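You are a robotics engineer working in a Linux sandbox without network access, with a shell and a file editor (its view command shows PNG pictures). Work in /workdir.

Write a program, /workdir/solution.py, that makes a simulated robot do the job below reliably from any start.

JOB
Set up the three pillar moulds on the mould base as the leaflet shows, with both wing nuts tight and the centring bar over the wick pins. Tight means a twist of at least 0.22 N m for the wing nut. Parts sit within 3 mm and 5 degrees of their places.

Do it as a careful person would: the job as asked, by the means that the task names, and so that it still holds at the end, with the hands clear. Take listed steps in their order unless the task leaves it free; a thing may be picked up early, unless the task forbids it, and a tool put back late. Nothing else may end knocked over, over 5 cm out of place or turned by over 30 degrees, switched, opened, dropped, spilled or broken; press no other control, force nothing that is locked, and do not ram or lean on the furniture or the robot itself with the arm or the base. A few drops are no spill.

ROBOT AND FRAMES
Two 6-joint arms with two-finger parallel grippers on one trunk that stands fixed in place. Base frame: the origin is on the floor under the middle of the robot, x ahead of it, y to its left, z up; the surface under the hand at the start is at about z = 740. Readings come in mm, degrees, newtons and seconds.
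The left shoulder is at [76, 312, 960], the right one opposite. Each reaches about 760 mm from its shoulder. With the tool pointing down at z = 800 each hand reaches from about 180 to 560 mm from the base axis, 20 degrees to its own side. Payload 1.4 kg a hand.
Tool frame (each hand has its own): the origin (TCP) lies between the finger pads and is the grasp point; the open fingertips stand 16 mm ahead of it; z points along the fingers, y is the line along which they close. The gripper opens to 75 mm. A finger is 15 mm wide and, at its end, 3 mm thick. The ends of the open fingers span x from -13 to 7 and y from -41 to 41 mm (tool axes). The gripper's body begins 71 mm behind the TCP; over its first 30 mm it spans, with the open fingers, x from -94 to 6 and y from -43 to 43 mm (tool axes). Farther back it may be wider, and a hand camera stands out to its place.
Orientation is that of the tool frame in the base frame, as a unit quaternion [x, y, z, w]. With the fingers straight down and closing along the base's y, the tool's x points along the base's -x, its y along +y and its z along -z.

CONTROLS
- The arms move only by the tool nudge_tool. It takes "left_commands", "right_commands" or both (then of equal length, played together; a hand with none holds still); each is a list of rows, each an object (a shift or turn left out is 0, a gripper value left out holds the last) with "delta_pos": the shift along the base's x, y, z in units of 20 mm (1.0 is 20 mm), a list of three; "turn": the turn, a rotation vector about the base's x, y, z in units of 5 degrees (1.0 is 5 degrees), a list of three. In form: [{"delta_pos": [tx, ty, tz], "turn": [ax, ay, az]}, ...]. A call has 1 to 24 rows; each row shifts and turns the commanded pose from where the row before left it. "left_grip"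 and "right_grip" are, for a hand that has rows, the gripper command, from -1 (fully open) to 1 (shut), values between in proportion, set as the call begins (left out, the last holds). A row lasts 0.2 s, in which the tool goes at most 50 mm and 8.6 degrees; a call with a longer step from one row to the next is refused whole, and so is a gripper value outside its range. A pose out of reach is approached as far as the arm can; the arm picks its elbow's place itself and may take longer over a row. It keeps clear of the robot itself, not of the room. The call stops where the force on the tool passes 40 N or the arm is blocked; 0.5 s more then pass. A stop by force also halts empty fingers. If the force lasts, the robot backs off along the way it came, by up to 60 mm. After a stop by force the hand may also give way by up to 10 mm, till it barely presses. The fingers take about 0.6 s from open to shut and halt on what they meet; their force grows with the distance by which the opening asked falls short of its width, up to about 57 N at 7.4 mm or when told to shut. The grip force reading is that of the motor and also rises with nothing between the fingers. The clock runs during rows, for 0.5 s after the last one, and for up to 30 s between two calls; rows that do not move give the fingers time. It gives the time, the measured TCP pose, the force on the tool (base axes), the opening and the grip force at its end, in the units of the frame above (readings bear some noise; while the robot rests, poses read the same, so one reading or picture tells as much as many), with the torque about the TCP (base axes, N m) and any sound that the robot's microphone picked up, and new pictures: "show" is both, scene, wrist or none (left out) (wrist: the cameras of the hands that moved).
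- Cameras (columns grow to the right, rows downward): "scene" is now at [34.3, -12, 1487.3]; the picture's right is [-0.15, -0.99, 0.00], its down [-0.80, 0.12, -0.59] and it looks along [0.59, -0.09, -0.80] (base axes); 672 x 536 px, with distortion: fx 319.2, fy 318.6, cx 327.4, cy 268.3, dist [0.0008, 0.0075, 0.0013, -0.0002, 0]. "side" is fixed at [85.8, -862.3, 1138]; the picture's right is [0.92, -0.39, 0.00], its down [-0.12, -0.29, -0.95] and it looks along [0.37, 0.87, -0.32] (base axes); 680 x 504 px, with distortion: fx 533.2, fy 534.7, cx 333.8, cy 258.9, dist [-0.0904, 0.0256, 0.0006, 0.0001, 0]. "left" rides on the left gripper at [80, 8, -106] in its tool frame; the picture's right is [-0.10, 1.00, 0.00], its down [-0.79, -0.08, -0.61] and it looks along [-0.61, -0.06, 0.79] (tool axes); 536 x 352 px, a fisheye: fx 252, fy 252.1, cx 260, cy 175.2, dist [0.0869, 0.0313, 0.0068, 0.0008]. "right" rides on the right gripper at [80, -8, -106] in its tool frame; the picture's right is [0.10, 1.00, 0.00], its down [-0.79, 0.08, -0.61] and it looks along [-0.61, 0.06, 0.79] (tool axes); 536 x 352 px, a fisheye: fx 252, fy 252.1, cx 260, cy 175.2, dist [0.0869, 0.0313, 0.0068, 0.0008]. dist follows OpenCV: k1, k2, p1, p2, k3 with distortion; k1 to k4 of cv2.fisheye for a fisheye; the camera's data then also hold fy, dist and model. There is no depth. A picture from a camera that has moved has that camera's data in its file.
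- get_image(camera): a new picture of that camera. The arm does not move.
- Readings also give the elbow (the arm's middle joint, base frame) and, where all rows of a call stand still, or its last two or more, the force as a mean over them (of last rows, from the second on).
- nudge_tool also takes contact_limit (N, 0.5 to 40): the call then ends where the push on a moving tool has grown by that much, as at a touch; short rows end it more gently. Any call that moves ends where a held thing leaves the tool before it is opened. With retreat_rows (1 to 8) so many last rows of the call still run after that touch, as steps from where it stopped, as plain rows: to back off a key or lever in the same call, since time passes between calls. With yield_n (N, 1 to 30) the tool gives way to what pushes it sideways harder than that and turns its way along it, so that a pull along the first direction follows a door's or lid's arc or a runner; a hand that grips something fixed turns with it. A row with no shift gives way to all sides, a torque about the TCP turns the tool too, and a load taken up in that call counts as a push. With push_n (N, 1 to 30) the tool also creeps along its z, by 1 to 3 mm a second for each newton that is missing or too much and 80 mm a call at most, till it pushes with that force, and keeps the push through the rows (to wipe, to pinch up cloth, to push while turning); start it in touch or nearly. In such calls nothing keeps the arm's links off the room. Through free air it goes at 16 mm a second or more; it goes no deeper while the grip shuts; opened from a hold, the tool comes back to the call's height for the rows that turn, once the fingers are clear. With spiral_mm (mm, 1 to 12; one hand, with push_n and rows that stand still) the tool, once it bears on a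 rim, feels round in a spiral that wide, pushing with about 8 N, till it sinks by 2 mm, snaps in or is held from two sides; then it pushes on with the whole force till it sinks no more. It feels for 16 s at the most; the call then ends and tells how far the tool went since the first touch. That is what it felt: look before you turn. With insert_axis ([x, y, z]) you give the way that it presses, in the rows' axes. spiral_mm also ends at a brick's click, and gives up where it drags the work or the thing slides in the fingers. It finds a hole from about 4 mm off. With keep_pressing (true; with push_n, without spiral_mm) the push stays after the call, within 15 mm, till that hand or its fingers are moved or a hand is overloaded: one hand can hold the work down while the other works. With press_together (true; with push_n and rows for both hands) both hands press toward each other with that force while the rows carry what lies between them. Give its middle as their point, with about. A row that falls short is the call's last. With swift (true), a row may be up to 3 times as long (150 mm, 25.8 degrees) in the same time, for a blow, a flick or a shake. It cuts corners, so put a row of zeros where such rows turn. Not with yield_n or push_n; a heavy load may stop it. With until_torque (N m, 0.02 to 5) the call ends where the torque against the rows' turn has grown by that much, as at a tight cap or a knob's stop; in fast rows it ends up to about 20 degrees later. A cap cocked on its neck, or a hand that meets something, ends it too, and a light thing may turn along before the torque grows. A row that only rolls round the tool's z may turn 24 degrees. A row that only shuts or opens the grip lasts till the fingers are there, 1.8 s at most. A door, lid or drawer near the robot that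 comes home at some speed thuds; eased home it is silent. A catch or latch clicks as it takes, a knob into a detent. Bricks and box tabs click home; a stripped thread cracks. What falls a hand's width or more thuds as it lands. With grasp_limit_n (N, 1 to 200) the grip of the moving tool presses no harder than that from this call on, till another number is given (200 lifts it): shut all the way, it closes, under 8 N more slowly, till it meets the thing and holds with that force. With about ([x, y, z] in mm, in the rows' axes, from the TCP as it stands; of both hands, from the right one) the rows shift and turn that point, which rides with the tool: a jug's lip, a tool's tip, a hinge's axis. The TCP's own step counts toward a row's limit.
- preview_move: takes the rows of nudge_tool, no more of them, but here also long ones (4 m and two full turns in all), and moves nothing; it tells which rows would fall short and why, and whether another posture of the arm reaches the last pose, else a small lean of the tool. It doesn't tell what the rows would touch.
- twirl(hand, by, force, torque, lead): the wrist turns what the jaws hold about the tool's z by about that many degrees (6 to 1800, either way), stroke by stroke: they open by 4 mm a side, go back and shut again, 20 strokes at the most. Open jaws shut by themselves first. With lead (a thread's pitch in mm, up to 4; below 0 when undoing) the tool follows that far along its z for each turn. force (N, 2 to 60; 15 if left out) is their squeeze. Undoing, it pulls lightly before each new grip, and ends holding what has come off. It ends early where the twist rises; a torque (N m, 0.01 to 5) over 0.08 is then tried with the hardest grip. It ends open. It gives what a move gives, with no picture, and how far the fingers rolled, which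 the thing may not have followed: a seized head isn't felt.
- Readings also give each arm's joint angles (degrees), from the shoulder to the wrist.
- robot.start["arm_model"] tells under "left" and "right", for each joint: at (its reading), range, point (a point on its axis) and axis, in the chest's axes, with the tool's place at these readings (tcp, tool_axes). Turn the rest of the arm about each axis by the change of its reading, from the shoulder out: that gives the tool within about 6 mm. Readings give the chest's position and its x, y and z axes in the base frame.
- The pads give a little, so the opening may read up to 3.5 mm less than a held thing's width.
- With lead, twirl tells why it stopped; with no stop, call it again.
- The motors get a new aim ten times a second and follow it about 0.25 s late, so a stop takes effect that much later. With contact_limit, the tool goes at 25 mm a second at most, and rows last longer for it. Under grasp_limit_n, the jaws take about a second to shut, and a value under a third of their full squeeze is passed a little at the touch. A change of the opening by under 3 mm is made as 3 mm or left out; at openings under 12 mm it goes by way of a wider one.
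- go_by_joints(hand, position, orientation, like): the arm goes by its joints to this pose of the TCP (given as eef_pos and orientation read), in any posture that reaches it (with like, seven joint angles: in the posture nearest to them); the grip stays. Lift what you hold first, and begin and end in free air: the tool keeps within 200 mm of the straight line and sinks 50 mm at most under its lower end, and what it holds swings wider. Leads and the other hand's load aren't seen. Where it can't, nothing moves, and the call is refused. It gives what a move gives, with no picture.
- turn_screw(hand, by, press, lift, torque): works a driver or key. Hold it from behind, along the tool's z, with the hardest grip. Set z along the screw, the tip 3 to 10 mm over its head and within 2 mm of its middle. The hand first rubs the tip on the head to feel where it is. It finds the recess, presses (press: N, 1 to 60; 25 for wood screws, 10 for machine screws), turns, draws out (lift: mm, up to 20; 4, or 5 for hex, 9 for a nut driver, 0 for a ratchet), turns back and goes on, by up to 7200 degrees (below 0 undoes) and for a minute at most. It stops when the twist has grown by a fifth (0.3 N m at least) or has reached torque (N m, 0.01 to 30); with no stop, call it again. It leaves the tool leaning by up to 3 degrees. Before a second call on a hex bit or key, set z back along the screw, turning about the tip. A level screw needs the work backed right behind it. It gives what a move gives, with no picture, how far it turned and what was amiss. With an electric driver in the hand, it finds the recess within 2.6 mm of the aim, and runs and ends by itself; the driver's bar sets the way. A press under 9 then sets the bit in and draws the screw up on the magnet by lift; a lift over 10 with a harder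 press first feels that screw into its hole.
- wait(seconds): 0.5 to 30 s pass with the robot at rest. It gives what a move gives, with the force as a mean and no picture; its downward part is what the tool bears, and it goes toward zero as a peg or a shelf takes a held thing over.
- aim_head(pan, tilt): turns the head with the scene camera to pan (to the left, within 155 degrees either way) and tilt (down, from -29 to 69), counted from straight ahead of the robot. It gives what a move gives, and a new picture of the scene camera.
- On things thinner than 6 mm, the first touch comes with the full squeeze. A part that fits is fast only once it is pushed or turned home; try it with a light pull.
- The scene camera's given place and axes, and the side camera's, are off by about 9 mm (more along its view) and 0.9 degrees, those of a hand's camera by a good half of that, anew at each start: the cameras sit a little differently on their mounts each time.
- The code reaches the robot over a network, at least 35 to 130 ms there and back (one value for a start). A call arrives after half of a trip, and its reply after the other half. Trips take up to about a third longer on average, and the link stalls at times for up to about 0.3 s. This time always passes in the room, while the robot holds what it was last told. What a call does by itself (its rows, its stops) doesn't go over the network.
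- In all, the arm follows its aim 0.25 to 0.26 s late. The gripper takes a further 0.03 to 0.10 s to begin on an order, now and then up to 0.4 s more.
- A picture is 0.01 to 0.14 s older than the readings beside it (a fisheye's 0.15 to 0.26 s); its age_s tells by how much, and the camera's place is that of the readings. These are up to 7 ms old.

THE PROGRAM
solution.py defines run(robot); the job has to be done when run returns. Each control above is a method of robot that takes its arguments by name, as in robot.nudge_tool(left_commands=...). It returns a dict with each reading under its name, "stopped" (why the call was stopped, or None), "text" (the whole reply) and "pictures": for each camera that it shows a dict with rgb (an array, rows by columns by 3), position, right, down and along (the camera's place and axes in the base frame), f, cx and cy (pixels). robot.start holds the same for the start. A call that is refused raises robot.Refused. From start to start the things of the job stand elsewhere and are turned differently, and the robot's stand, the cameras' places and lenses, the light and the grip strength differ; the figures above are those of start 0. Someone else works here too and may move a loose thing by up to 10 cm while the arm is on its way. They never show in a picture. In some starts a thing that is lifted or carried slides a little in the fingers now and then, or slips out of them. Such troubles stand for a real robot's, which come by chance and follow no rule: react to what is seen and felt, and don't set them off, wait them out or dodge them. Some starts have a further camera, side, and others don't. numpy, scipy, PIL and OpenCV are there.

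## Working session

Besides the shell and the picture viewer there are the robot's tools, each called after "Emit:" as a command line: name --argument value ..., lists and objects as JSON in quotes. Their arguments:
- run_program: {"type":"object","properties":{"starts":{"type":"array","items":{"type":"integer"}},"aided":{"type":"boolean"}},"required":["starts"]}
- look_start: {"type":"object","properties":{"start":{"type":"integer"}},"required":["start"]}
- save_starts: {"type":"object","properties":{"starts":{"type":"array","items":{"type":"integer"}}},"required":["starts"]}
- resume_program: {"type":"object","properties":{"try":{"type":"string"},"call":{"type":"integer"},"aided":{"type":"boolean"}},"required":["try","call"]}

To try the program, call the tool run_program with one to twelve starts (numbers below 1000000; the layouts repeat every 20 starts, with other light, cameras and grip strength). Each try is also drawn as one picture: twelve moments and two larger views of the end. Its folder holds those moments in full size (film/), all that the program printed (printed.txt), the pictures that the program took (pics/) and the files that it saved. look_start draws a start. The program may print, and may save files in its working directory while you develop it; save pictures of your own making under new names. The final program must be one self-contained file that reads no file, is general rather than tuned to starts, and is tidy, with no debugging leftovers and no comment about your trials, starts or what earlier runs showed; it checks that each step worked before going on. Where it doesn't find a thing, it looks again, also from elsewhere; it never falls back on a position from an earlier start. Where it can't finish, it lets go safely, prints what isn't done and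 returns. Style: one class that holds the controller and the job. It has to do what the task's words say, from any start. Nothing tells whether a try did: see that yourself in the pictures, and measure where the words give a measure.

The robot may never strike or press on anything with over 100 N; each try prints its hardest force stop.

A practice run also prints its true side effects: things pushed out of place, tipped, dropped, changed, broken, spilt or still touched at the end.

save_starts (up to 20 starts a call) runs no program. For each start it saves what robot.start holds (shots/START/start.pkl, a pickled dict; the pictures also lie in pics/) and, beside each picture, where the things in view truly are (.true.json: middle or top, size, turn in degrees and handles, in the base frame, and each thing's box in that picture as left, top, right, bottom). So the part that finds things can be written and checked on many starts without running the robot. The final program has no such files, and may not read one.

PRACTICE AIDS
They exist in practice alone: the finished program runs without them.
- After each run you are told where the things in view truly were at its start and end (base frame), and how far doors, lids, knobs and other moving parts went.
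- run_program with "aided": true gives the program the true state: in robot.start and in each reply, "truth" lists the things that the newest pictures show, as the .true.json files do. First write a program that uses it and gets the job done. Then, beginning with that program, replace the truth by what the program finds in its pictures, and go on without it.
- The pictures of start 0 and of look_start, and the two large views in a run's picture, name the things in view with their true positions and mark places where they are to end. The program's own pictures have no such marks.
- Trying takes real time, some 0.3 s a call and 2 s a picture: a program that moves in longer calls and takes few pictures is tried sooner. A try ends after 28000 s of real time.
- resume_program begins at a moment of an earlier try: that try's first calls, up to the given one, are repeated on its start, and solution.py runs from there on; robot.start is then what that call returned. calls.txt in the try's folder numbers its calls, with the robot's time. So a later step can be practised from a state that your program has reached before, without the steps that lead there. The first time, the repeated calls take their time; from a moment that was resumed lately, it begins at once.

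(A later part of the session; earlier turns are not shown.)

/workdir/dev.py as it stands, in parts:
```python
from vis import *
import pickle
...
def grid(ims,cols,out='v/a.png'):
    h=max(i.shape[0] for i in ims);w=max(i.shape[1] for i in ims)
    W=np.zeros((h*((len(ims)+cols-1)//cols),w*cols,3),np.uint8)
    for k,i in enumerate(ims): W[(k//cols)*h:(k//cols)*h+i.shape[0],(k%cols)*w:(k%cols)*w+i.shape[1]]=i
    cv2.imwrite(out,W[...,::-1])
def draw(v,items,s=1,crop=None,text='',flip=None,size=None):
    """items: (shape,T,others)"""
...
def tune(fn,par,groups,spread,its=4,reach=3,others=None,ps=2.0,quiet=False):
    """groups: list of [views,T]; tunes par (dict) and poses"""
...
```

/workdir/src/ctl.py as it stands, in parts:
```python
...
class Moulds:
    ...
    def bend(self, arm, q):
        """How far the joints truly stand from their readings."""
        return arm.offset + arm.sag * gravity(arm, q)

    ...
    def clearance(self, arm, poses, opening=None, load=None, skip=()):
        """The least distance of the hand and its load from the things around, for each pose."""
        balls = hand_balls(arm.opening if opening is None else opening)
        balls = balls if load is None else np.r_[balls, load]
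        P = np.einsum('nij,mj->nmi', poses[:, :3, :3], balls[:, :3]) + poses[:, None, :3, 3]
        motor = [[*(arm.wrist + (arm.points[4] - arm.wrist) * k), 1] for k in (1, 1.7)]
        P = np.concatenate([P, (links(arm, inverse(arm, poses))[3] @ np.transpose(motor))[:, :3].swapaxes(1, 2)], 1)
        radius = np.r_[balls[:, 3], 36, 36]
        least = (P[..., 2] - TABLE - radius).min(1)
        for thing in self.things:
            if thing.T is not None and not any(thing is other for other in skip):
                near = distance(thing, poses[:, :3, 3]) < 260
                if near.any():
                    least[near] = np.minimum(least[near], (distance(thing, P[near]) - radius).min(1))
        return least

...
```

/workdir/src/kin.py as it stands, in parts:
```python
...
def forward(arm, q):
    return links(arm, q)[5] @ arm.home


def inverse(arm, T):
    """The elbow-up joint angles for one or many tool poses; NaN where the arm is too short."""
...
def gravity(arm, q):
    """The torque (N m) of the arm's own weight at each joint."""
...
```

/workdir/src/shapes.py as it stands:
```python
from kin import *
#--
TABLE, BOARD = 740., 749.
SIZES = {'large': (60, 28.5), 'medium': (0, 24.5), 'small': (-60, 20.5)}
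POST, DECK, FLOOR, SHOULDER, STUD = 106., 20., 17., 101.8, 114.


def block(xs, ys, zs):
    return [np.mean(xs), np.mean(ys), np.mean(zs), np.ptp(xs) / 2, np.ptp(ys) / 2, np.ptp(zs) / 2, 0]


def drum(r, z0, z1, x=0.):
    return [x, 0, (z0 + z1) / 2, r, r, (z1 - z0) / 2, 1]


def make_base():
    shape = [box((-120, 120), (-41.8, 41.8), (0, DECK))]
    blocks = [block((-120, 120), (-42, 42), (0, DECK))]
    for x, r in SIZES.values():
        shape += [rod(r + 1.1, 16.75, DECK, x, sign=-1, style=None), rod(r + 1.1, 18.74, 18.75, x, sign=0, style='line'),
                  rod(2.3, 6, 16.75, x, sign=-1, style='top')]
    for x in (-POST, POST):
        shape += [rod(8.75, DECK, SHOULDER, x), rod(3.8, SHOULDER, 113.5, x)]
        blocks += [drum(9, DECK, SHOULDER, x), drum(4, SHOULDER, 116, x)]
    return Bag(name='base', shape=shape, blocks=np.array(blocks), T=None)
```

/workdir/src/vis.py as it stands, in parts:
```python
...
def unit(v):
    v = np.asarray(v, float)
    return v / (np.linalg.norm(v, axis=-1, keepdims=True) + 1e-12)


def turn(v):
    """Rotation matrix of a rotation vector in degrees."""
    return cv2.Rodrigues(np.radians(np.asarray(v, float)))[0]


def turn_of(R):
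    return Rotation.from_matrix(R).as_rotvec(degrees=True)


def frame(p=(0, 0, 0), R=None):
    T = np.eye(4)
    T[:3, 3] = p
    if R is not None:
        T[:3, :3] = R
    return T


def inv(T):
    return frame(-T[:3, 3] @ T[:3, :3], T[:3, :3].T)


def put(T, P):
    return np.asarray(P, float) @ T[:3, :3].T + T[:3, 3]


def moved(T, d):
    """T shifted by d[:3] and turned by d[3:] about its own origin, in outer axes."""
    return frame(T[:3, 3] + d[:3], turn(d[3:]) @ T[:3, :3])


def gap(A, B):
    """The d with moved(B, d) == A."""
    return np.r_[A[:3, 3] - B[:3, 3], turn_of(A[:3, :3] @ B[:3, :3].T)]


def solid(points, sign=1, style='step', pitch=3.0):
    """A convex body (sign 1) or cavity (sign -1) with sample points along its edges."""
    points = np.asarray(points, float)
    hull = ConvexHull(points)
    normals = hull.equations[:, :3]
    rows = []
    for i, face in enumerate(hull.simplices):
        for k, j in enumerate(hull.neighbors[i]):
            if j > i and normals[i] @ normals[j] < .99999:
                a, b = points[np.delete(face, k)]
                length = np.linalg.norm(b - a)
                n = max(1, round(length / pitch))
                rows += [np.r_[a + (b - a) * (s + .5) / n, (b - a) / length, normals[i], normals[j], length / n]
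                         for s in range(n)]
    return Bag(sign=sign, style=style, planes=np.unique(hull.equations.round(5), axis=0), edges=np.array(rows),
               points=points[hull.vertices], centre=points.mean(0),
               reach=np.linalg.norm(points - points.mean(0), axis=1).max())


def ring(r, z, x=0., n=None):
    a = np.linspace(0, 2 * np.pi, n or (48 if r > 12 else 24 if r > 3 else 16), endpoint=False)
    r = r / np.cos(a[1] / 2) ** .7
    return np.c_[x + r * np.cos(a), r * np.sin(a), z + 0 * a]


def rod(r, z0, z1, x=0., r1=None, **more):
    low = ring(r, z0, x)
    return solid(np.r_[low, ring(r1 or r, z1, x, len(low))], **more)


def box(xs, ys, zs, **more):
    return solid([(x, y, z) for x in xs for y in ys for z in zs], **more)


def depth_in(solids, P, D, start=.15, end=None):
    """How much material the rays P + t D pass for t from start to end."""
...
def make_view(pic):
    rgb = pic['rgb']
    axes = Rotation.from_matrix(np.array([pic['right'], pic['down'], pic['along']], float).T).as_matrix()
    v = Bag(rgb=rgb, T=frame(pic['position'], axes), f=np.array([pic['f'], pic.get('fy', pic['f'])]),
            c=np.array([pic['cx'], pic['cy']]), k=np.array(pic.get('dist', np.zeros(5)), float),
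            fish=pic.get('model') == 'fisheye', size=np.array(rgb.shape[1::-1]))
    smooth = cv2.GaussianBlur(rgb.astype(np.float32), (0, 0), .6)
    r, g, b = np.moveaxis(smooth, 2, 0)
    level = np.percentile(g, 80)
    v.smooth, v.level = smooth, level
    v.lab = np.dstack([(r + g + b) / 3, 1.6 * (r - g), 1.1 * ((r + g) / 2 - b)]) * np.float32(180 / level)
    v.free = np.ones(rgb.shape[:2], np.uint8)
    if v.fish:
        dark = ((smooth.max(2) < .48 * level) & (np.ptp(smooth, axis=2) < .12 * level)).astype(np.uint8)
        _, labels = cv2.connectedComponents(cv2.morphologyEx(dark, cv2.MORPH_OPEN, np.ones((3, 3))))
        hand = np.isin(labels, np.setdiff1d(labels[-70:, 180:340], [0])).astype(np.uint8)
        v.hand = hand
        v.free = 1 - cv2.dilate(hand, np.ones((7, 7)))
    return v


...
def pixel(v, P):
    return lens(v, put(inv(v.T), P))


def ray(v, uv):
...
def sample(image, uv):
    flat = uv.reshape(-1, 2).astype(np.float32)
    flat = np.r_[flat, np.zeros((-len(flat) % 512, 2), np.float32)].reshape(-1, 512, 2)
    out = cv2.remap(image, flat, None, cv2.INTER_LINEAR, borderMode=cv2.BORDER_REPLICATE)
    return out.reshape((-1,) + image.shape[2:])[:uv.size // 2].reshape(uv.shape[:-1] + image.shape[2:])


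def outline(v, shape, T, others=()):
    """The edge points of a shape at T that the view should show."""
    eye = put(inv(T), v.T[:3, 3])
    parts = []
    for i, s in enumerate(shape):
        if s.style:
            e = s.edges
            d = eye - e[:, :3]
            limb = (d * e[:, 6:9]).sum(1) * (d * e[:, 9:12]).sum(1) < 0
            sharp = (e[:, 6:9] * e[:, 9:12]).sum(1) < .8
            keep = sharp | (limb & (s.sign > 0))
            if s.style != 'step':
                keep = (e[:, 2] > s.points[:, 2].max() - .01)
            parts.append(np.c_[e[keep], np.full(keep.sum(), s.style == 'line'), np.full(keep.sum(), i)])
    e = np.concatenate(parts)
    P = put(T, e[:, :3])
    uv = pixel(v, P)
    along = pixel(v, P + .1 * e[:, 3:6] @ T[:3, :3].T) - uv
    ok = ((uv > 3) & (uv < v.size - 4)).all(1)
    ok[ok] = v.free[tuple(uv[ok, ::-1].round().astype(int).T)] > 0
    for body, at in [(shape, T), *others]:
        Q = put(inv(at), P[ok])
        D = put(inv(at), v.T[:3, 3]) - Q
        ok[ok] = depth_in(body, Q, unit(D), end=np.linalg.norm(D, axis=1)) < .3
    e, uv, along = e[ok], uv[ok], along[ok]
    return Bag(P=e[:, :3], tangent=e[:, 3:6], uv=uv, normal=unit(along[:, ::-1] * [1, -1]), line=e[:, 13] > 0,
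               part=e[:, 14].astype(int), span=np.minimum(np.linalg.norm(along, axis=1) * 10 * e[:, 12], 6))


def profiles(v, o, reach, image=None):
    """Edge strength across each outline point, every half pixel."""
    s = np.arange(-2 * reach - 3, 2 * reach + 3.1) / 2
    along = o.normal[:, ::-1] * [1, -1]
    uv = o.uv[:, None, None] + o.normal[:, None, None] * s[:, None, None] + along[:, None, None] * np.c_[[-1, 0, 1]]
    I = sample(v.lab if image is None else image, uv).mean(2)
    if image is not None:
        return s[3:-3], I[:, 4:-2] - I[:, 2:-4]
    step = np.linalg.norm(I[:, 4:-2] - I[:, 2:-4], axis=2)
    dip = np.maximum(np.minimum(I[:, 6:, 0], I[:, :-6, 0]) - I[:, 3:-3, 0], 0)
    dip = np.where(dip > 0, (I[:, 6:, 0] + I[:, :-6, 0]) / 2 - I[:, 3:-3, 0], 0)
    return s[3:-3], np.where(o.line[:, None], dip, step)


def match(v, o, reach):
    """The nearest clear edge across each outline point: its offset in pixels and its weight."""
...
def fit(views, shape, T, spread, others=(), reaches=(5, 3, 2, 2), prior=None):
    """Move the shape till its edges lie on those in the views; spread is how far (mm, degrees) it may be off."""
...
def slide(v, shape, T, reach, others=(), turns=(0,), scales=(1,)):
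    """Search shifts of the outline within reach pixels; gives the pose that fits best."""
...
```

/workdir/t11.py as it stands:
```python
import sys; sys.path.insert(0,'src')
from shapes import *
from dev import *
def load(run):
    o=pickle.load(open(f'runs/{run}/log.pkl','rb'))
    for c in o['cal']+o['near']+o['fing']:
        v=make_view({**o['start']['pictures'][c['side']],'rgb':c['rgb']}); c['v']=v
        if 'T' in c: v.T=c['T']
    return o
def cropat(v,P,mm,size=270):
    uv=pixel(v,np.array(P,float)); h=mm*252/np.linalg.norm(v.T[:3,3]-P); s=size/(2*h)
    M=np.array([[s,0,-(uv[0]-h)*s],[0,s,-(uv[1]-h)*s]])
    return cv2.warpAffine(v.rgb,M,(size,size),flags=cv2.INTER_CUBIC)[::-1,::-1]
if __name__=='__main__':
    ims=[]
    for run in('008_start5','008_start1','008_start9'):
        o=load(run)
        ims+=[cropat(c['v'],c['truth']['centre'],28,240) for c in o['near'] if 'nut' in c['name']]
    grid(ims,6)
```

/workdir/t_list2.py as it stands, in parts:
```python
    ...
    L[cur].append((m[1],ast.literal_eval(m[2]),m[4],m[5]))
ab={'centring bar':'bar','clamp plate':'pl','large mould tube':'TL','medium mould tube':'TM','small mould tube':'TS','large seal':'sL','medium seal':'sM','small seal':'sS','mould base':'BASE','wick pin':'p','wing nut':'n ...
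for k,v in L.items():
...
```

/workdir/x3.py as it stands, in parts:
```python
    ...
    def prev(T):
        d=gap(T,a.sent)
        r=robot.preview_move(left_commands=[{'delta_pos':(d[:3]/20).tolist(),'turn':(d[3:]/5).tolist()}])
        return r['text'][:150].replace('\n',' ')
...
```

```bash
cd /workdir; cat > t13.py <<'E'
from t11 import *
import sys
np.set_printoptions(precision=2,suppress=True,linewidth=170)
S=make_base().shape
D=[]
RUNS=('009_start9','011_start29','011_start12','011_start7','011_start16')
for run in RUNS:
    o=load(run); A={a.side:a for a in o['arms']}; rows=[]; prev={}
    t=[t for t in o['scene']['truth'] if t['name']=='mould base'][0]; o['true']=frame([*t['centre'][:2],740],turn(Z*t['yaw']))
    for c in o['cal']:
        f=c['found']; a=A[c['side']]
        p=prev.get(c['side'],a.at); prev[c['side']]=c['q']
        v=c['v']; f0=f
        g=[fit([v],S,T,[20]*3+[5]*3,reaches=(4,3,2,2)) for T in(f.T,slide(v,S,o['base'],10))]; f=max(g,key=lambda f:f.score)
        if f.score>.5:
            doubt=4*np.linalg.inv(f.info)+np.diag([.3,.3,.3,.08,.08,.1])**2
            rows.append(Bag(a=a,q=c['q'],rest=inv(forward(a,c['q']))@c['read'],base=inv(c['T'])@f.T,W=np.linalg.cholesky(np.linalg.inv(doubt)).T,score=f.score,
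               s=np.clip((c['q']-p)/1.,-1,1),lag=inverse(a,c['sent'])-inverse(a,c['read']),tau=gravity(a,c['q']),sd=np.sqrt(np.diag(4*np.linalg.inv(f.info)))))
    D.append((dict(base=o['base'],true=o['true']),A,rows))
pickle.dump(D,open('D.pkl','wb'))
E
python t13.py
cat > t14.py <<'E'
from t11 import *
np.set_printoptions(precision=2,suppress=True,linewidth=190)
D=pickle.load(open('D.pkl','rb'))
def solve(d,sb,extra,play=1):
    o,A,rows=d
    def res(y,raw=False):
        B=moved(o['true'],np.r_[y[:3],0,0,y[3]]); out=[y[:4]/[sb,sb,.5,sb/3]]; R=[]
        for side,z in zip(('left','right'),y[4:].reshape(2,5,6)):
            a=A[side]; out+=[z[0]/[5,5,12,.8,.8,.8],z[1]/1.5,z[2]/[.1,.06,.06,.5,.5,.5],z[3]/(.1*play+1e-3),z[4]/[5,5,5,1,1,1]/(extra+1e-3)]; M=a.given@frame(z[0,:3],turn(z[0,3:]))
            rr=[r for r in rows if r.a is a]
            q=np.array([r.q+z[1]+(z[2]+[0,.02,.02,.6,.6,.6])*r.tau+(z[3]-play*np.array([.15,.05,.05,.08,.1,.2]))*r.s for r in rr])
            F=frame(a.points[0])@frame(z[4,:3],turn(z[4,3:]))@frame(-a.points[0])
            for r,T in zip(rr,forward(a,q)):
                e=gap(F@T@r.rest@M@r.base,B); out.append(r.W@e); R.append(e)
        return np.array(R) if raw else np.concatenate(out)
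    s=least_squares(res,np.zeros(64),max_nfev=10)
    print((sb,extra,play),'cost %.0f'%s.cost,'rms',res(s.x,1).std(0),'base',s.x[:4])
    return s
for d in D:
    for cfg in((20,0,0),(20,0,1),(.5,0,1),(.5,1,1)): s=solve(d,*cfg)
    print(s.x[4:].reshape(2,30)[:,6:])
E
python t14.py
```

```text
(20, 0, 0) cost 111 rms [0.93 0.66 1.08 0.56 0.29 0.24] base [-3.56 -9.01 -0.05 -1.44]
(20, 0, 1) cost 71 rms [0.62 0.64 1.08 0.54 0.31 0.22] base [-2.06 -6.33 -0.09 -1.17]
(0.5, 0, 1) cost 84 rms [0.61 0.62 1.05 0.52 0.31 0.28] base [ 0.14 -0.44 -0.01 -0.36]
(0.5, 1, 1) cost 49 rms [0.53 0.58 0.94 0.49 0.28 0.14] base [ 0.01 -0.01 -0.   -0.05]
[[-0.72  1.25 -0.   -0.32 -2.56 -1.36  0.   -0.02  0.   -0.39  0.55 -0.25  0.    0.03  0.03  0.09  0.01  0.12 -4.02  1.26  3.48  0.55 -1.11  0.32]
 [ 0.07 -0.61 -0.28  0.85 -0.25 -0.96  0.    0.05  0.03 -0.16  0.25 -0.29  0.07  0.    0.05  0.1   0.12  0.16  3.4  -0.67 -3.3  -0.23 -0.48  0.03]]
(20, 0, 0) cost 99 rms [0.71 0.57 0.5  0.37 0.24 0.27] base [-3.74 -6.14  0.04 -1.2 ]
(20, 0, 1) cost 64 rms [0.36 0.49 0.52 0.34 0.23 0.25] base [-3.47 -5.44 -0.03 -1.12]
(0.5, 0, 1) cost 78 rms [0.4  0.5  0.52 0.31 0.27 0.25] base [-0.5  -0.31 -0.37 -0.35]
(0.5, 1, 1) cost 39 rms [0.32 0.38 0.37 0.18 0.17 0.16] base [-0.01  0.01 -0.01 -0.04]
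[[-0.64  0.61 -0.09 -0.3  -2.56 -0.8   0.   -0.    0.04 -0.28  0.37 -0.29  0.01  0.07  0.07  0.08  0.03  0.09 -2.09  0.66  2.1   0.73 -1.02  0.29]
 [ 0.11  0.03  0.16  0.41 -0.18 -1.13  0.    0.02  0.01 -0.    0.05 -0.06  0.07  0.02  0.01  0.08  0.12  0.14  3.57 -1.44 -1.51 -0.07 -0.72  0.05]]
(20, 0, 0) cost 198 rms [0.82 1.01 1.04 0.8  0.24 0.34] base [ 7.53 17.17 -0.19  2.35]
(20, 0, 1) cost 146 rms [0.61 0.91 1.13 0.76 0.25 0.32] base [ 7.48 17.32 -0.24  2.39]
(0.5, 0, 1) cost 270 rms [0.71 1.12 1.25 0.84 0.43 0.21] base [1.47 2.25 1.1  0.55]
(0.5, 1, 1) cost 79 rms [0.52 0.68 0.86 0.56 0.22 0.19] base [-0.01  0.03  0.05  0.11]
[[ -0.13   0.48  -0.73   3.71   1.08   0.8    0.     0.02   0.06  -0.06   0.02  -0.21   0.03   0.07   0.04   0.05   0.02   0.14  12.91  -4.43  -1.96   0.65  -0.89   0.06]
 [  0.28   0.14  -0.05  -3.42   0.28  -4.4   -0.     0.02   0.04  -0.29  -0.01   0.05   0.06   0.07   0.04   0.03   0.08   0.12 -12.1    1.36  -2.67  -0.06  -1.25   0.13]]
(20, 0, 0) cost 173 rms [0.75 0.62 0.75 0.59 0.2  0.21] base [ -1.15 -16.13  -0.48  -2.54]
(20, 0, 1) cost 135 rms [0.53 0.49 0.68 0.55 0.19 0.18] base [ -0.76 -15.95  -0.29  -2.46]
(0.5, 0, 1) cost 245 rms [0.6  0.47 0.64 0.57 0.42 0.27] base [ 0.82 -2.37 -0.1  -0.78]
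(0.5, 1, 1) cost 53 rms [0.42 0.41 0.55 0.21 0.16 0.15] base [-0.   -0.05  0.02 -0.1 ]
[[  0.31   0.12  -0.25  -3.33   0.18  -0.53  -0.     0.03  -0.    -0.34   0.18  -0.08   0.06   0.01   0.02   0.06   0.14   0.09 -11.87   0.04  -0.05   0.29  -0.89  -0.14]
 [ -0.59   0.29   0.11   2.55  -1.06  -4.21  -0.    -0.02   0.04  -0.27  -0.05  -0.19   0.01   0.05   0.03   0.06   0.05   0.14  11.91   4.55  -2.1   -0.65  -0.71  -0.26]]
(20, 0, 0) cost 161 rms [0.68 0.58 0.69 0.47 0.24 0.24] base [ 1.52 -1.38 -1.06 -0.34]
(20, 0, 1) cost 100 rms [0.38 0.39 0.7  0.47 0.23 0.2 ] base [ 2.43 -1.66 -0.83 -0.36]
(0.5, 0, 1) cost 106 rms [0.37 0.4  0.68 0.46 0.23 0.22] base [ 0.81 -0.29 -0.67 -0.17]
(0.5, 1, 1) cost 39 rms [0.31 0.25 0.47 0.26 0.2  0.14] base [-0.01  0.01 -0.02 -0.04]
[[-0.02  0.17  0.28 -0.67  0.53 -0.47 -0.    0.01  0.01 -0.41  0.24 -0.11  0.02 -0.02  0.02  0.07  0.13  0.12 -1.5  -1.42  0.2   0.24 -0.78  0.01]
 [ 0.45  0.4   0.42 -0.39  1.24  0.16 -0.   -0.01  0.   -0.33  0.17 -0.1   0.1   0.05  0.07  0.07  0.14  0.17  2.85  0.05  1.42 -0.36 -1.01  0.2 ]]
```

```bash
cd /workdir; cat > t15.py <<'E'
from t11 import *
np.set_printoptions(precision=2,suppress=True,linewidth=190)
D=pickle.load(open('D.pkl','rb'))
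RUNS=('009_start9','011_start29','011_start12','011_start7','011_start16')
def solve(d):
    o,A,rows=d
    def res(y):
        B=moved(o['true'],np.r_[y[:3],0,0,y[3]]); out=[y[:4]/[.5,.5,.3,.3]]
        for side,z in zip(('left','right'),y[4:].reshape(2,4,6)):
            a=A[side]; out+=[z[0]/[5,5,12,.8,.8,.8],z[1]/[.7,.7,.7,2.5,2,2.5],z[2]/[.1,.04,.04,.25,.3,.3],z[3]/[8,8,3,.5,.4,.1]]; a.M=M=a.given@frame(z[0,:3],turn(z[0,3:]))
            rr=[r for r in rows if r.a is a]
            a.bend=lambda q,z=z,a=a:z[1]+(z[2]+[0,.03,.03,.3,.75,.5])*gravity(a,q)
            q=np.array([r.q+z[1]+(z[2]+[0,.03,.03,.3,.75,.5])*r.tau-np.array([.1,0,0,0,0,.07])*r.s for r in rr])
            a.F=F=frame(a.points[0])@frame(z[3,:3],turn(z[3,3:]-[0,.9,0]))@frame(-a.points[0])
            for r,T in zip(rr,forward(a,q)): out.append(r.W@gap(F@T@r.rest@M@r.base,B))
        return np.concatenate(out)
    s=least_squares(res,np.zeros(52),max_nfev=10); res(s.x); print('cost',round(s.cost),s.x[4:].reshape(2,24)[:,:6].ravel())
H=[];N=[]
for run,d in zip(RUNS,D):
    solve(d); o=load(run)
    for side,a in d[1].items():
        pic=o['start']['pictures'][side]
        vs=[(75,make_view({**pic,'rgb':np.percentile([c['rgb'] for c in o['cal'] if c['side']==side],75,axis=0).astype(np.uint8)}))]+[(c['op'],c['v']) for c in o['fing'] if c['side']==side]
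        H.append(Bag(side=side,M=a.M,given=a.given,views=vs,axis=(put(inv(a.home),a.points[5]))))
    for c in o['near']+o['cal']:
        a=d[1][c['side']]; q=c['q']
        c['v'].T=a.F@forward(a,q+a.bend(q))@inv(forward(a,q))@c['read']@a.M
        N.append(Bag(run=run,name=c.get('name','base'),truth=c.get('truth'),rgb=c['rgb'],T=c['v'].T,side=c['side'],pic={k:v for k,v in o['start']['pictures'][c['side']].items() if k!='rgb'},all=o['scene']['truth']))
pickle.dump(H,open('H.pkl','wb')); pickle.dump(N,open('N.pkl','wb'))
E
python t15.py
cat > t16.py <<'E'
from t11 import *
np.set_printoptions(precision=2,suppress=True,linewidth=190)
H=pickle.load(open('H.pkl','rb'))
P0=np.array([6.5,3,6.5,-4,22,-5,-20,-44,0,0.])
def wire(p,o):
    xf,t0,t1,z1,t2,b0,b1,b2,g,yc=p
    K=np.array([(xf,t2,-36),(xf,t1,z1),(xf,t0,16),(xf,0,16),(b0,0,16),(b1,0,0),(b2,0,-24)])
    P=[];Tn=[];L=[]
    for s in(-1,1):
        for i,n in ((0,14),(1,10),(2,3),(4,9),(5,10)):
            a,b=K[i:i+2]*[1,s,1]+[0,s*(o/2+g)+yc,0]; t=(np.arange(n)[:,None]+.5)/n
            P+=list(a+(b-a)*t); Tn+=[unit(b-a)]*n
    return np.array(P),np.array(Tn)
def marks(v,M,p,o,reach):
    v.T=M; P,Tn=wire(p,o); uv=pixel(v,P); al=pixel(v,P+.1*Tn)-uv
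    ob=Bag(uv=uv,normal=unit(al[:,::-1]*[1,-1]),line=np.zeros(len(P),bool)); off,w=match(v,ob,reach)
    return ob.normal,uv+ob.normal*off[:,None],w
p=P0.copy(); Ms=[h.M for h in H]
for it,reach in enumerate((10,8,6,4,3,2,2)):
    mk=[[marks(v,M,p,o,reach) for o,v in h.views] for h,M in zip(H,Ms)]
    def res(x,raw=False):
        out=[(x[:10]-P0)/[.1,2,2,4,4,4,4,4,2,.1]]; R=[]
        for h,m,y in zip(H,mk,x[10:].reshape(-1,7)):
            M=frame(h.axis,turn(Z*y[6]))@frame(-h.axis)@h.M@frame(y[:3],turn(y[3:6])); out+=[y/[.7,.7,1.5,.2,.2,.2,3]]; R.append(M)
            for (o,v),(n,aim,w) in zip(h.views,m):
                v.T=M; out.append(((pixel(v,wire(x[:10],o)[0])-aim)*n).sum(1)*w**.5)
        return R if raw else np.concatenate(out)
    x=np.r_[p,np.zeros(7*len(H))] if it==0 else x
    s=least_squares(res,x,loss='cauchy',f_scale=reach/3,max_nfev=4); x=s.x; p=x[:10]; Ms=res(x,1)
    print(reach,round(s.cost),np.median(abs(s.fun)).round(2),p)
print(x[10:].reshape(-1,7))
print(np.array([np.r_[(inv(h.given)@M)[:3,3],turn_of((inv(h.given)@M)[:3,:3])] for h,M in zip(H,Ms)]))
ims=[]
for h,M in list(zip(H,Ms))[2:6:3]:
    for o,v in h.views:
        v.T=M; im=cv2.resize(v.rgb[150:290,170:350],None,fx=2.6,fy=2.6,interpolation=cv2.INTER_CUBIC)
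        for u in (pixel(v,wire(p,o)[0])+.5-[170,150])*2.6: cv2.circle(im,tuple(u.astype(int)),1,(0,255,0),-1)
        ims.append(im[::-1,::-1])
grid(ims,3)
E
time python t16.py
```

```text
cost 52 [ 2.76 -1.99 -3.23  0.    0.26  0.21 -2.18 -5.59 -5.21  0.42 -0.12  0.04]
cost 39 [ 3.21 -0.34  3.97 -0.23  0.53  0.26  0.87 -2.49 -4.41 -0.18  0.43  0.03]
cost 70 [ 3.22  2.73 15.74 -0.5   0.33 -0.14  1.27  1.37 -3.35  0.05  0.52 -0.29]
cost 44 [  1.65  -4.16 -10.61   0.7    0.22   0.18   0.34  -6.4   -0.45   0.12   0.64  -0.14]
cost 45 [-0.39 -1.27 -7.58 -0.62 -0.02  0.06  2.48 -5.94 -6.76  0.69  0.46  0.29]
10 2751 0.84 [  5.17   3.32   5.76  -4.88  19.66  -5.09 -19.87 -43.64   0.52  -0.02]
8 521 0.32 [  6.37   1.86   6.38  -9.85  16.86  -7.88 -21.16 -37.66   0.8   -0.  ]
6 198 0.13 [  6.45   2.1    6.91 -10.86  17.32  -8.41 -21.45 -35.17   0.61  -0.01]
4 148 0.11 [  6.46   2.15   6.97 -10.95  17.39  -8.2  -21.24 -35.13   0.58  -0.01]
3 125 0.11 [  6.47   2.17   7.   -10.97  17.42  -8.   -21.11 -34.99   0.55  -0.01]
2 95 0.11 [  6.48   2.22   7.05 -10.97  17.47  -7.68 -20.86 -34.72   0.5   -0.01]
2 93 0.11 [  6.48   2.23   7.06 -10.97  17.48  -7.56 -20.8  -34.65   0.49  -0.01]
[[-0.23  0.45 -0.36  0.06 -0.01  0.04  0.31]
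 [ 0.47 -0.31  0.69  0.09 -0.01 -0.1  -0.06]
 [-0.31 -0.05  0.4   0.13 -0.    0.05 -0.19]
 [ 0.48 -0.43  0.08  0.06  0.01 -0.05 -0.32]
 [-0.53 -0.49  0.74  0.19  0.01  0.09  0.67]
 [ 0.21 -0.45  0.59  0.11  0.03 -0.01  0.26]
 [-0.21 -1.36  1.18  0.1   0.01  0.06  0.18]
 [ 0.16 -0.36 -0.01  0.04 -0.03 -0.05  0.7 ]
 [ 0.13 -0.55  0.23  0.07  0.01 -0.02 -0.04]
 [ 0.26 -0.93  0.23  0.03  0.03 -0.03 -0.3 ]]
[[ 3.22 -1.55 -3.6   0.06  0.06  0.5 ]
 [-1.84 -5.91 -4.52  0.51 -0.1  -0.1 ]
 [ 2.5  -0.39  4.37 -0.1   0.65  0.16]
 [ 0.63 -2.94 -4.35 -0.12  0.64 -0.27]
 [ 4.02  2.25 16.48 -0.31 -0.07  0.47]
 [ 2.06  0.94 -2.74  0.16  0.4  -0.09]
 [ 1.87 -5.53 -9.45  0.8   0.12  0.38]
 [ 2.06 -6.71 -0.42  0.15  0.19  0.36]
 [-0.35 -1.81 -7.34 -0.55  0.01 -0.  ]
 [ 2.06 -6.9  -6.56  0.72  0.67  0.03]]
real	0m13.521s
user	0m15.578s
sys	0m0.116s
```

View /workdir/v/a.png

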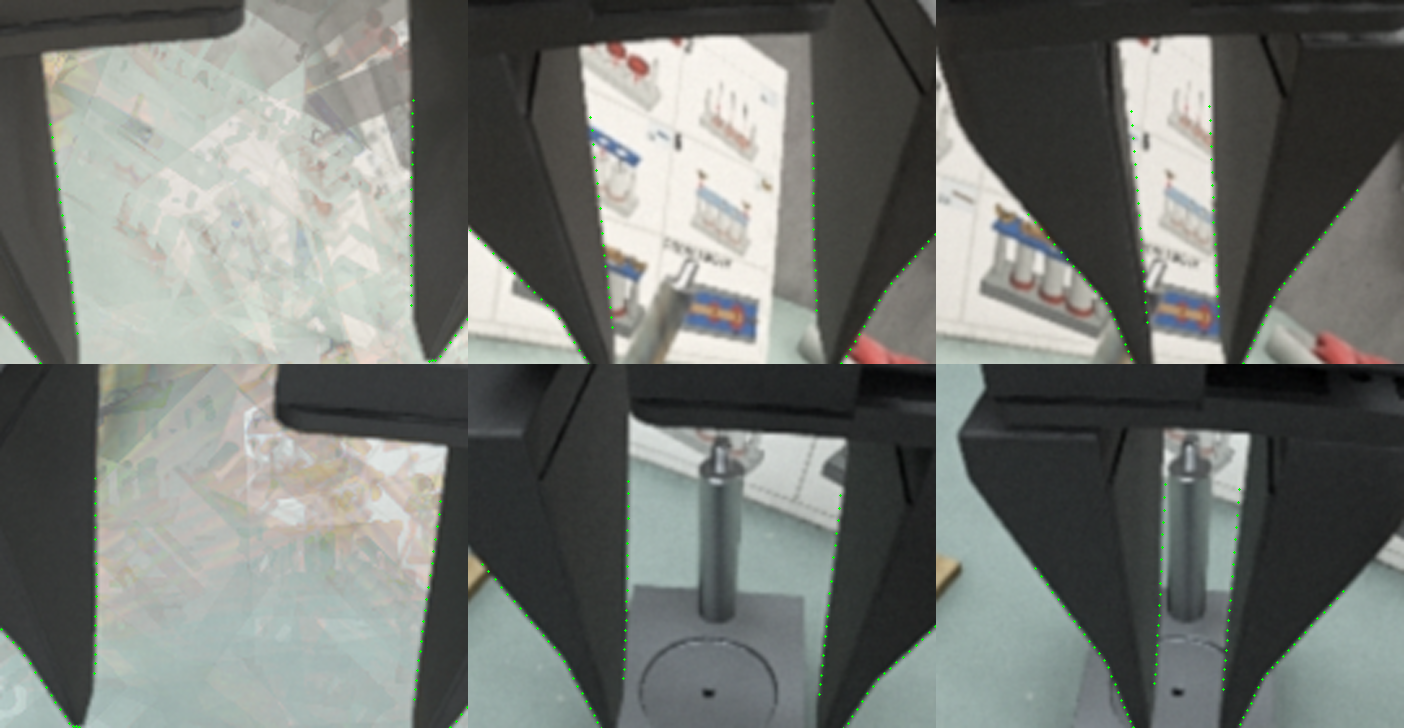

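```bash
cd /workdir; cat > t17.py <<'E'
import sys; sys.path.insert(0,'src')
from shapes import *
from dev import *
np.set_printoptions(precision=2,suppress=True,linewidth=190)
N=pickle.load(open('N.pkl','rb'))
def groups(key,test=lambda t:True):
    G={}
    for n in N:
        if key in n.name and n.truth and test(n.truth):
            v=make_view({**n.pic,'rgb':n.rgb}); v.T=n.T; v.all=n.all
            G.setdefault((n.run,tuple(n.truth['centre'])),[[],n.truth])[0].append(v)
    return list(G.values())
def show(G,S,cols=6,size=230,n=12): grid([draw(v,[(S,T)],crop=True,size=size) for vs,T in G for v in vs][:n],cols)
if __name__=='__main__':
  sp=[3,3,3,4,4,4]; ims=[]
  for name,(x,R) in SIZES.items():
    seal=lambda R,w,f,h,H:[rod(R,0,H),rod(R-w,f,H,sign=-1),rod(h,0,f,sign=-1)]
    G=[[vs,frame(np.array(t['centre'])-[0,0,6.3])] for vs,t in groups(name+' seal',lambda t:t['tilt']<2)]
    if G:
        p=tune(seal,dict(R=R,w=3.2,f=5,h=2.6,H=13),G,sp,its=5,quiet=True); print(len(G),[g[1][2,3].round(1) for g in G]); ims+=[draw(v,[(seal(**p),G[0][1])],crop=True,size=230) for v in G[0][0]]
    tube=lambda R,w,H:[rod(R,0,H),rod(R-w,0,H,sign=-1)]
    G=[[vs,frame(np.array(t['centre'])-[0,0,40])] for vs,t in groups(name+' mould tube',lambda t:t['tilt']<2)]
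    if G:
        p=tune(tube,dict(R=R-4,w=1.6,H=80),G,[3,3,1,1,1,1],its=5,quiet=True); print(len(G),[g[1][2,3].round(1) for g in G]); ims+=[draw(v,[(tube(**p),G[0][1])],crop=True,size=230) for v in G[0][0]]
  plate=lambda L,W,H,a,b,c,px,s,d:[box((-L,L),(-W,W),(0,H))]+[rod(r,0,H,x,sign=-1) for x,r in((d,a),(0,b),(-d,c),(px,s),(-px,s))]
  G=[[vs,frame(np.array(t['centre'])-[0,0,3],turn(Z*t['yaw']))] for vs,t in groups('clamp plate')]
  p=tune(plate,dict(L=118,W=28,H=6,a=21.5,b=17.5,c=13.5,px=106,s=4.8,d=60),G,[4,4,2,1,1,2],its=6,reach=4,quiet=True); print([g[1][2,3].round(1) for g in G]); ims+=[draw(v,[(plate(**p),G[0][1])],crop=True,size=230) for v in G[0][0]]
  bar=lambda L,W,H,d,a,b,k:[box((-L,L),(-W,W),(0,H))]+[s for x in(-d,0,d) for s in(rod(b,H-k,H,x,r1=a,sign=-1),rod(b,0,H-k,x,sign=-1,style=None))]
  G=[[vs,frame(np.array(t['centre'])-[0,0,6],turn(Z*t['yaw']))] for vs,t in groups('centring bar',lambda t:t['tilt']<2)]
  p=tune(bar,dict(L=76,W=8,H=12,d=60,a=5,b=2.6,k=3),G,[4,4,2,1,1,2],its=6,reach=4,quiet=True); print([g[1][2,3].round(1) for g in G]); ims+=[draw(v,[(bar(**p),G[0][1])],crop=True,size=230) for v in G[0][0]]
  grid(ims,6)
E
python t17.py
```

```text
0.586 {'R': 28.79, 'w': 3.11, 'f': 1.33, 'h': 2.42, 'H': 10.02}
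4 [np.float64(752.0), np.float64(753.2), np.float64(752.1), np.float64(754.6)]
0.448 {'R': 24.05, 'w': 0.02, 'H': 78.24}
4 [np.float64(750.3), np.float64(750.9), np.float64(751.3), np.float64(750.5)]
0.484 {'R': 24.33, 'w': 3.27, 'f': 2.66, 'h': 2.41, 'H': 11.74}
1 [np.float64(752.7)]
0.547 {'R': 20.05, 'w': 0.2, 'H': 78.34}
3 [np.float64(751.6), np.float64(751.5), np.float64(750.0)]
0.507 {'R': 16.18, 'w': 0.13, 'H': 77.65}
1 [np.float64(750.8)]
0.736 {'L': 118.77, 'W': 28.11, 'H': 5.4, 'a': 22.02, 'b': 18.02, 'c': 13.93, 'px': 106.25, 's': 4.52, 'd': 60.25}
[np.float64(756.7), np.float64(756.0), np.float64(755.3), np.float64(757.4), np.float64(758.5)]
0.843 {'L': 76.39, 'W': 7.99, 'H': 11.16, 'd': 60.51, 'a': 4.54, 'b': 2.26, 'k': 2.59}
[np.float64(740.2), np.float64(740.2)]
```

View /workdir/v/a.png

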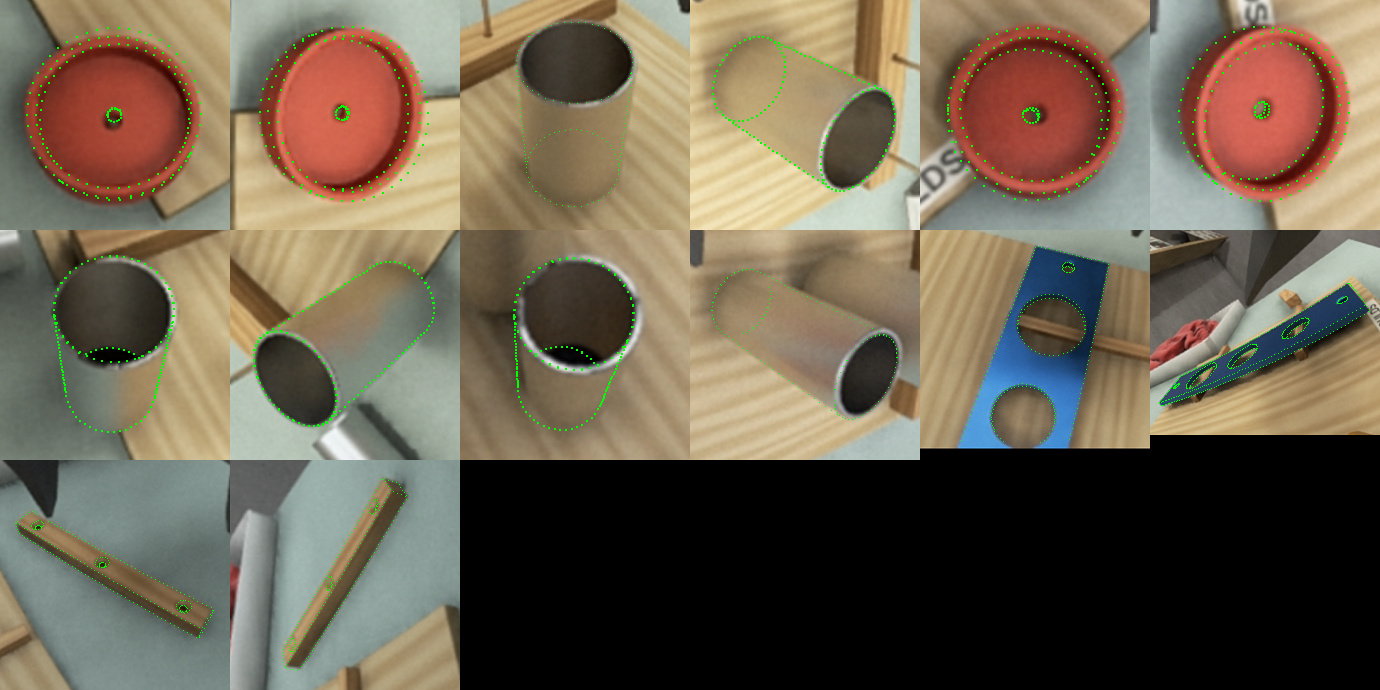

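```bash
cd /workdir; python - <<'E'
s=open('src/vis.py').read()
s=s.replace('''def solid(points, sign=1, style='step', pitch=3.0):''','''def solid(points, sign=1, style='step', pitch=3.0, tint=None):''')
s=s.replace("return Bag(sign=sign, style=style, planes","return Bag(sign=sign, style=style, tint=tint, planes")
s=s.replace('''    v.smooth, v.level = smooth, level
    v.lab = np.dstack([(r + g + b) / 3, 1.6 * (r - g), 1.1 * ((r + g) / 2 - b)]) * np.float32(180 / level)
''','''    v.smooth, v.level = smooth, level
    v.lab = np.dstack([(r + g + b) / 3, 1.6 * (r - g), 1.1 * ((r + g) / 2 - b)]) * np.float32(180 / level)
    total = r + g + b + .15 * level
    v.tints = {'red': (r - g) / total / .33, 'blue': (b - r) / total / .3, 'brass': (np.minimum(r, g) - b) / total / .24}
    v.images = {None: v.lab, **{name: np.minimum(t, 1.1)[..., None] * 120 for name, t in v.tints.items()}}
''')
s=s.replace('''            keep = sharp | (limb & (s.sign > 0))
            if s.style != 'step':
''','''            keep = limb if s.tint else sharp | (limb & (s.sign > 0))
            if s.style != 'step':
''')
s=s.replace('''        ok[ok] = depth_in(body, Q, unit(D), end=np.linalg.norm(D, axis=1)) < .3
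''','''        start = -300 if body is shape and shape[0].tint else .15
        ok[ok] = depth_in(body, Q, unit(D), start, np.linalg.norm(D, axis=1)) < .3
''')
s=s.replace("part=e[:, 14].astype(int),","part=e[:, 14].astype(int), tint=shape[0].tint,")
s=s.replace("def profiles(v, o, reach, image=None):","def profiles(v, o, reach):")
s=s.replace('''    I = sample(v.lab if image is None else image, uv).mean(2)
    if image is not None:
        return s[3:-3], I[:, 4:-2] - I[:, 2:-4]
''','''    I = sample(v.images[o.tint], uv).mean(2)
''')
open('src/vis.py','w').write(s)
s=open('dev.py').read().replace("from vis import *","import sys; sys.path.insert(0,'/workdir/src')\nfrom vis import *")
open('dev.py','w').write(s)
E
mv vis.py old_vis.py
cat > t18.py <<'E'
from t17 import *
from scipy.ndimage import distance_transform_edt as edt
def nut(r0=7.5,r1=6,h=10,t=1.5,ax=6.5,az=1.5,bx=15,bz=6.5,cx=19.5,cz=13,dx=18.5,dz=18.5,ex=14,ez=20,fx=8.5,fz=15.5,gx=5.5,gz=9.5,t2=1.5):
    W=[(ax,az,t),(bx,bz,t2),(cx,cz,t2),(dx,dz,t2),(ex,ez,t2),(fx,fz,t2),(gx,gz,t)]
    k=dict(tint='brass',pitch=1.5)
    return [solid(np.r_[ring(r0,0,n=24),ring(r1,h,n=24)],**k)]+[solid([(s*x,y*w,z) for x,z,w in W for y in(-1,1)],**k) for s in(-1,1)]
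def search(vs,S,C):
    rays=[];fields=[]
    for v in vs:
        m=(v.tints['brass']>.68).astype(np.uint8); n,lab,st,cen=cv2.connectedComponentsWithStats(m)
        u=pixel(v,C); near=[i for i in range(1,n) if np.linalg.norm(cen[i]-u)<16*252/np.linalg.norm(v.T[:3,3]-C)]
        m=np.isin(lab,near); fields.append(edt(~m).astype(np.float32)); rays.append(ray(v,np.argwhere(m).mean(0)[::-1]))
    A=[np.eye(3)-np.outer(d,d) for d in rays]; C=np.linalg.solve(sum(A),sum(a@v.T[:3,3] for a,v in zip(A,vs)))
    P=np.concatenate([s.points[::1+(i==0)] for i,s in enumerate(S)])-[0,0,9.5]
    R=Rotation.random(4000,random_state=1).as_matrix()
    Q=np.einsum('nij,mj->nmi',R,P)+C
    cost=sum((sample(f,pixel(v,Q))**2).mean(1) for v,f in zip(vs,fields))
    fs=[fit(vs,S,frame(C,R[i])@frame([0,0,-9.5]),[3,3,3,15,15,15],reaches=(4,3,2,2)) for i in np.argsort(cost)[:5]]
    return max(fs,key=lambda f:f.score),[round(f.score,2) for f in fs]
if __name__=='__main__':
    S=nut(); G=[]
    for vs,t in groups('wing nut'):
        f,sc=search(vs,S,np.array(t['centre'],float)); G.append([vs,f.T]); print(np.array(sc),put(f.T,[0,0,10]),t['centre'],'tilt',np.degrees(np.arccos(f.T[2,2])).round(),t['tilt'])
    import inspect
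    p={k:v.default for k,v in inspect.signature(nut).parameters.items()}
    p=tune(nut,p,G,[3,3,3,10,10,10],its=8,reach=2,quiet=True,ps=.5)
    pickle.dump((p,[g[1] for g in G]),open('nutfit.pkl','wb'))
    show(G,nut(**p),6,230,18)
E
time python t18.py
```

```text
[0.58 0.5  0.59 0.58 0.54] [ 320.34 -455.12  745.45] [319.0, -454.0, 748.0] tilt 137.0 135
[0.4  0.36 0.39 0.4  0.39] [ 366.52 -392.78  749.93] [367.0, -390.0, 754.0] tilt 43.0 137
[0.53 0.53 0.53 0.48 0.53] [ 319.13 -454.86  747.06] [319.0, -454.0, 748.0] tilt 138.0 135
[0.35 0.33 0.33 0.33 0.27] [ 365.38 -393.66  753.48] [367.0, -390.0, 754.0] tilt 57.0 137
[0.31 0.33 0.33 0.34 0.39] [ 378.83 -346.73  745.95] [372.0, -347.0, 755.0] tilt 137.0 116
[0.25 0.25 0.25 0.45 0.26] [ 606.31 -365.5   747.33] [604.0, -365.0, 746.0] tilt 86.0 95
[0.32 0.29 0.26 0.29 0.29] [ 287.71 -341.83  748.78] [287.0, -341.0, 755.0] tilt 127.0 116
[0.34 0.27 0.36 0.31 0.34] [ 404.31 -294.13  751.51] [406.0, -290.0, 755.0] tilt 107.0 116
[0.3  0.26 0.27 0.31 0.33] [ 489.52 -244.07  755.13] [491.0, -243.0, 755.0] tilt 69.0 116
[0.53 0.53 0.28 0.32 0.25] [ 483.85 -175.02  749.95] [483.0, -175.0, 750.0] tilt 114.0 119
0.465 {'r0': 7.47, 'r1': 6.14, 'h': 9.88, 't': 1.43, 'ax': 7.81, 'az': -0.19, 'bx': 14.77, 'bz': 5.08, 'cx': 19.88, 'cz': 11.84, 'dx': 19.13, 'dz': 18.83, 'ex': 12.91, 'ez': 19.96, 'fx': 7.95, 'fz': 17.93, 'gx': 5.31, 'gz': 9.55, 't2': 1.24}
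real	0m6.031s
user	0m5.706s
sys	0m0.515s
```

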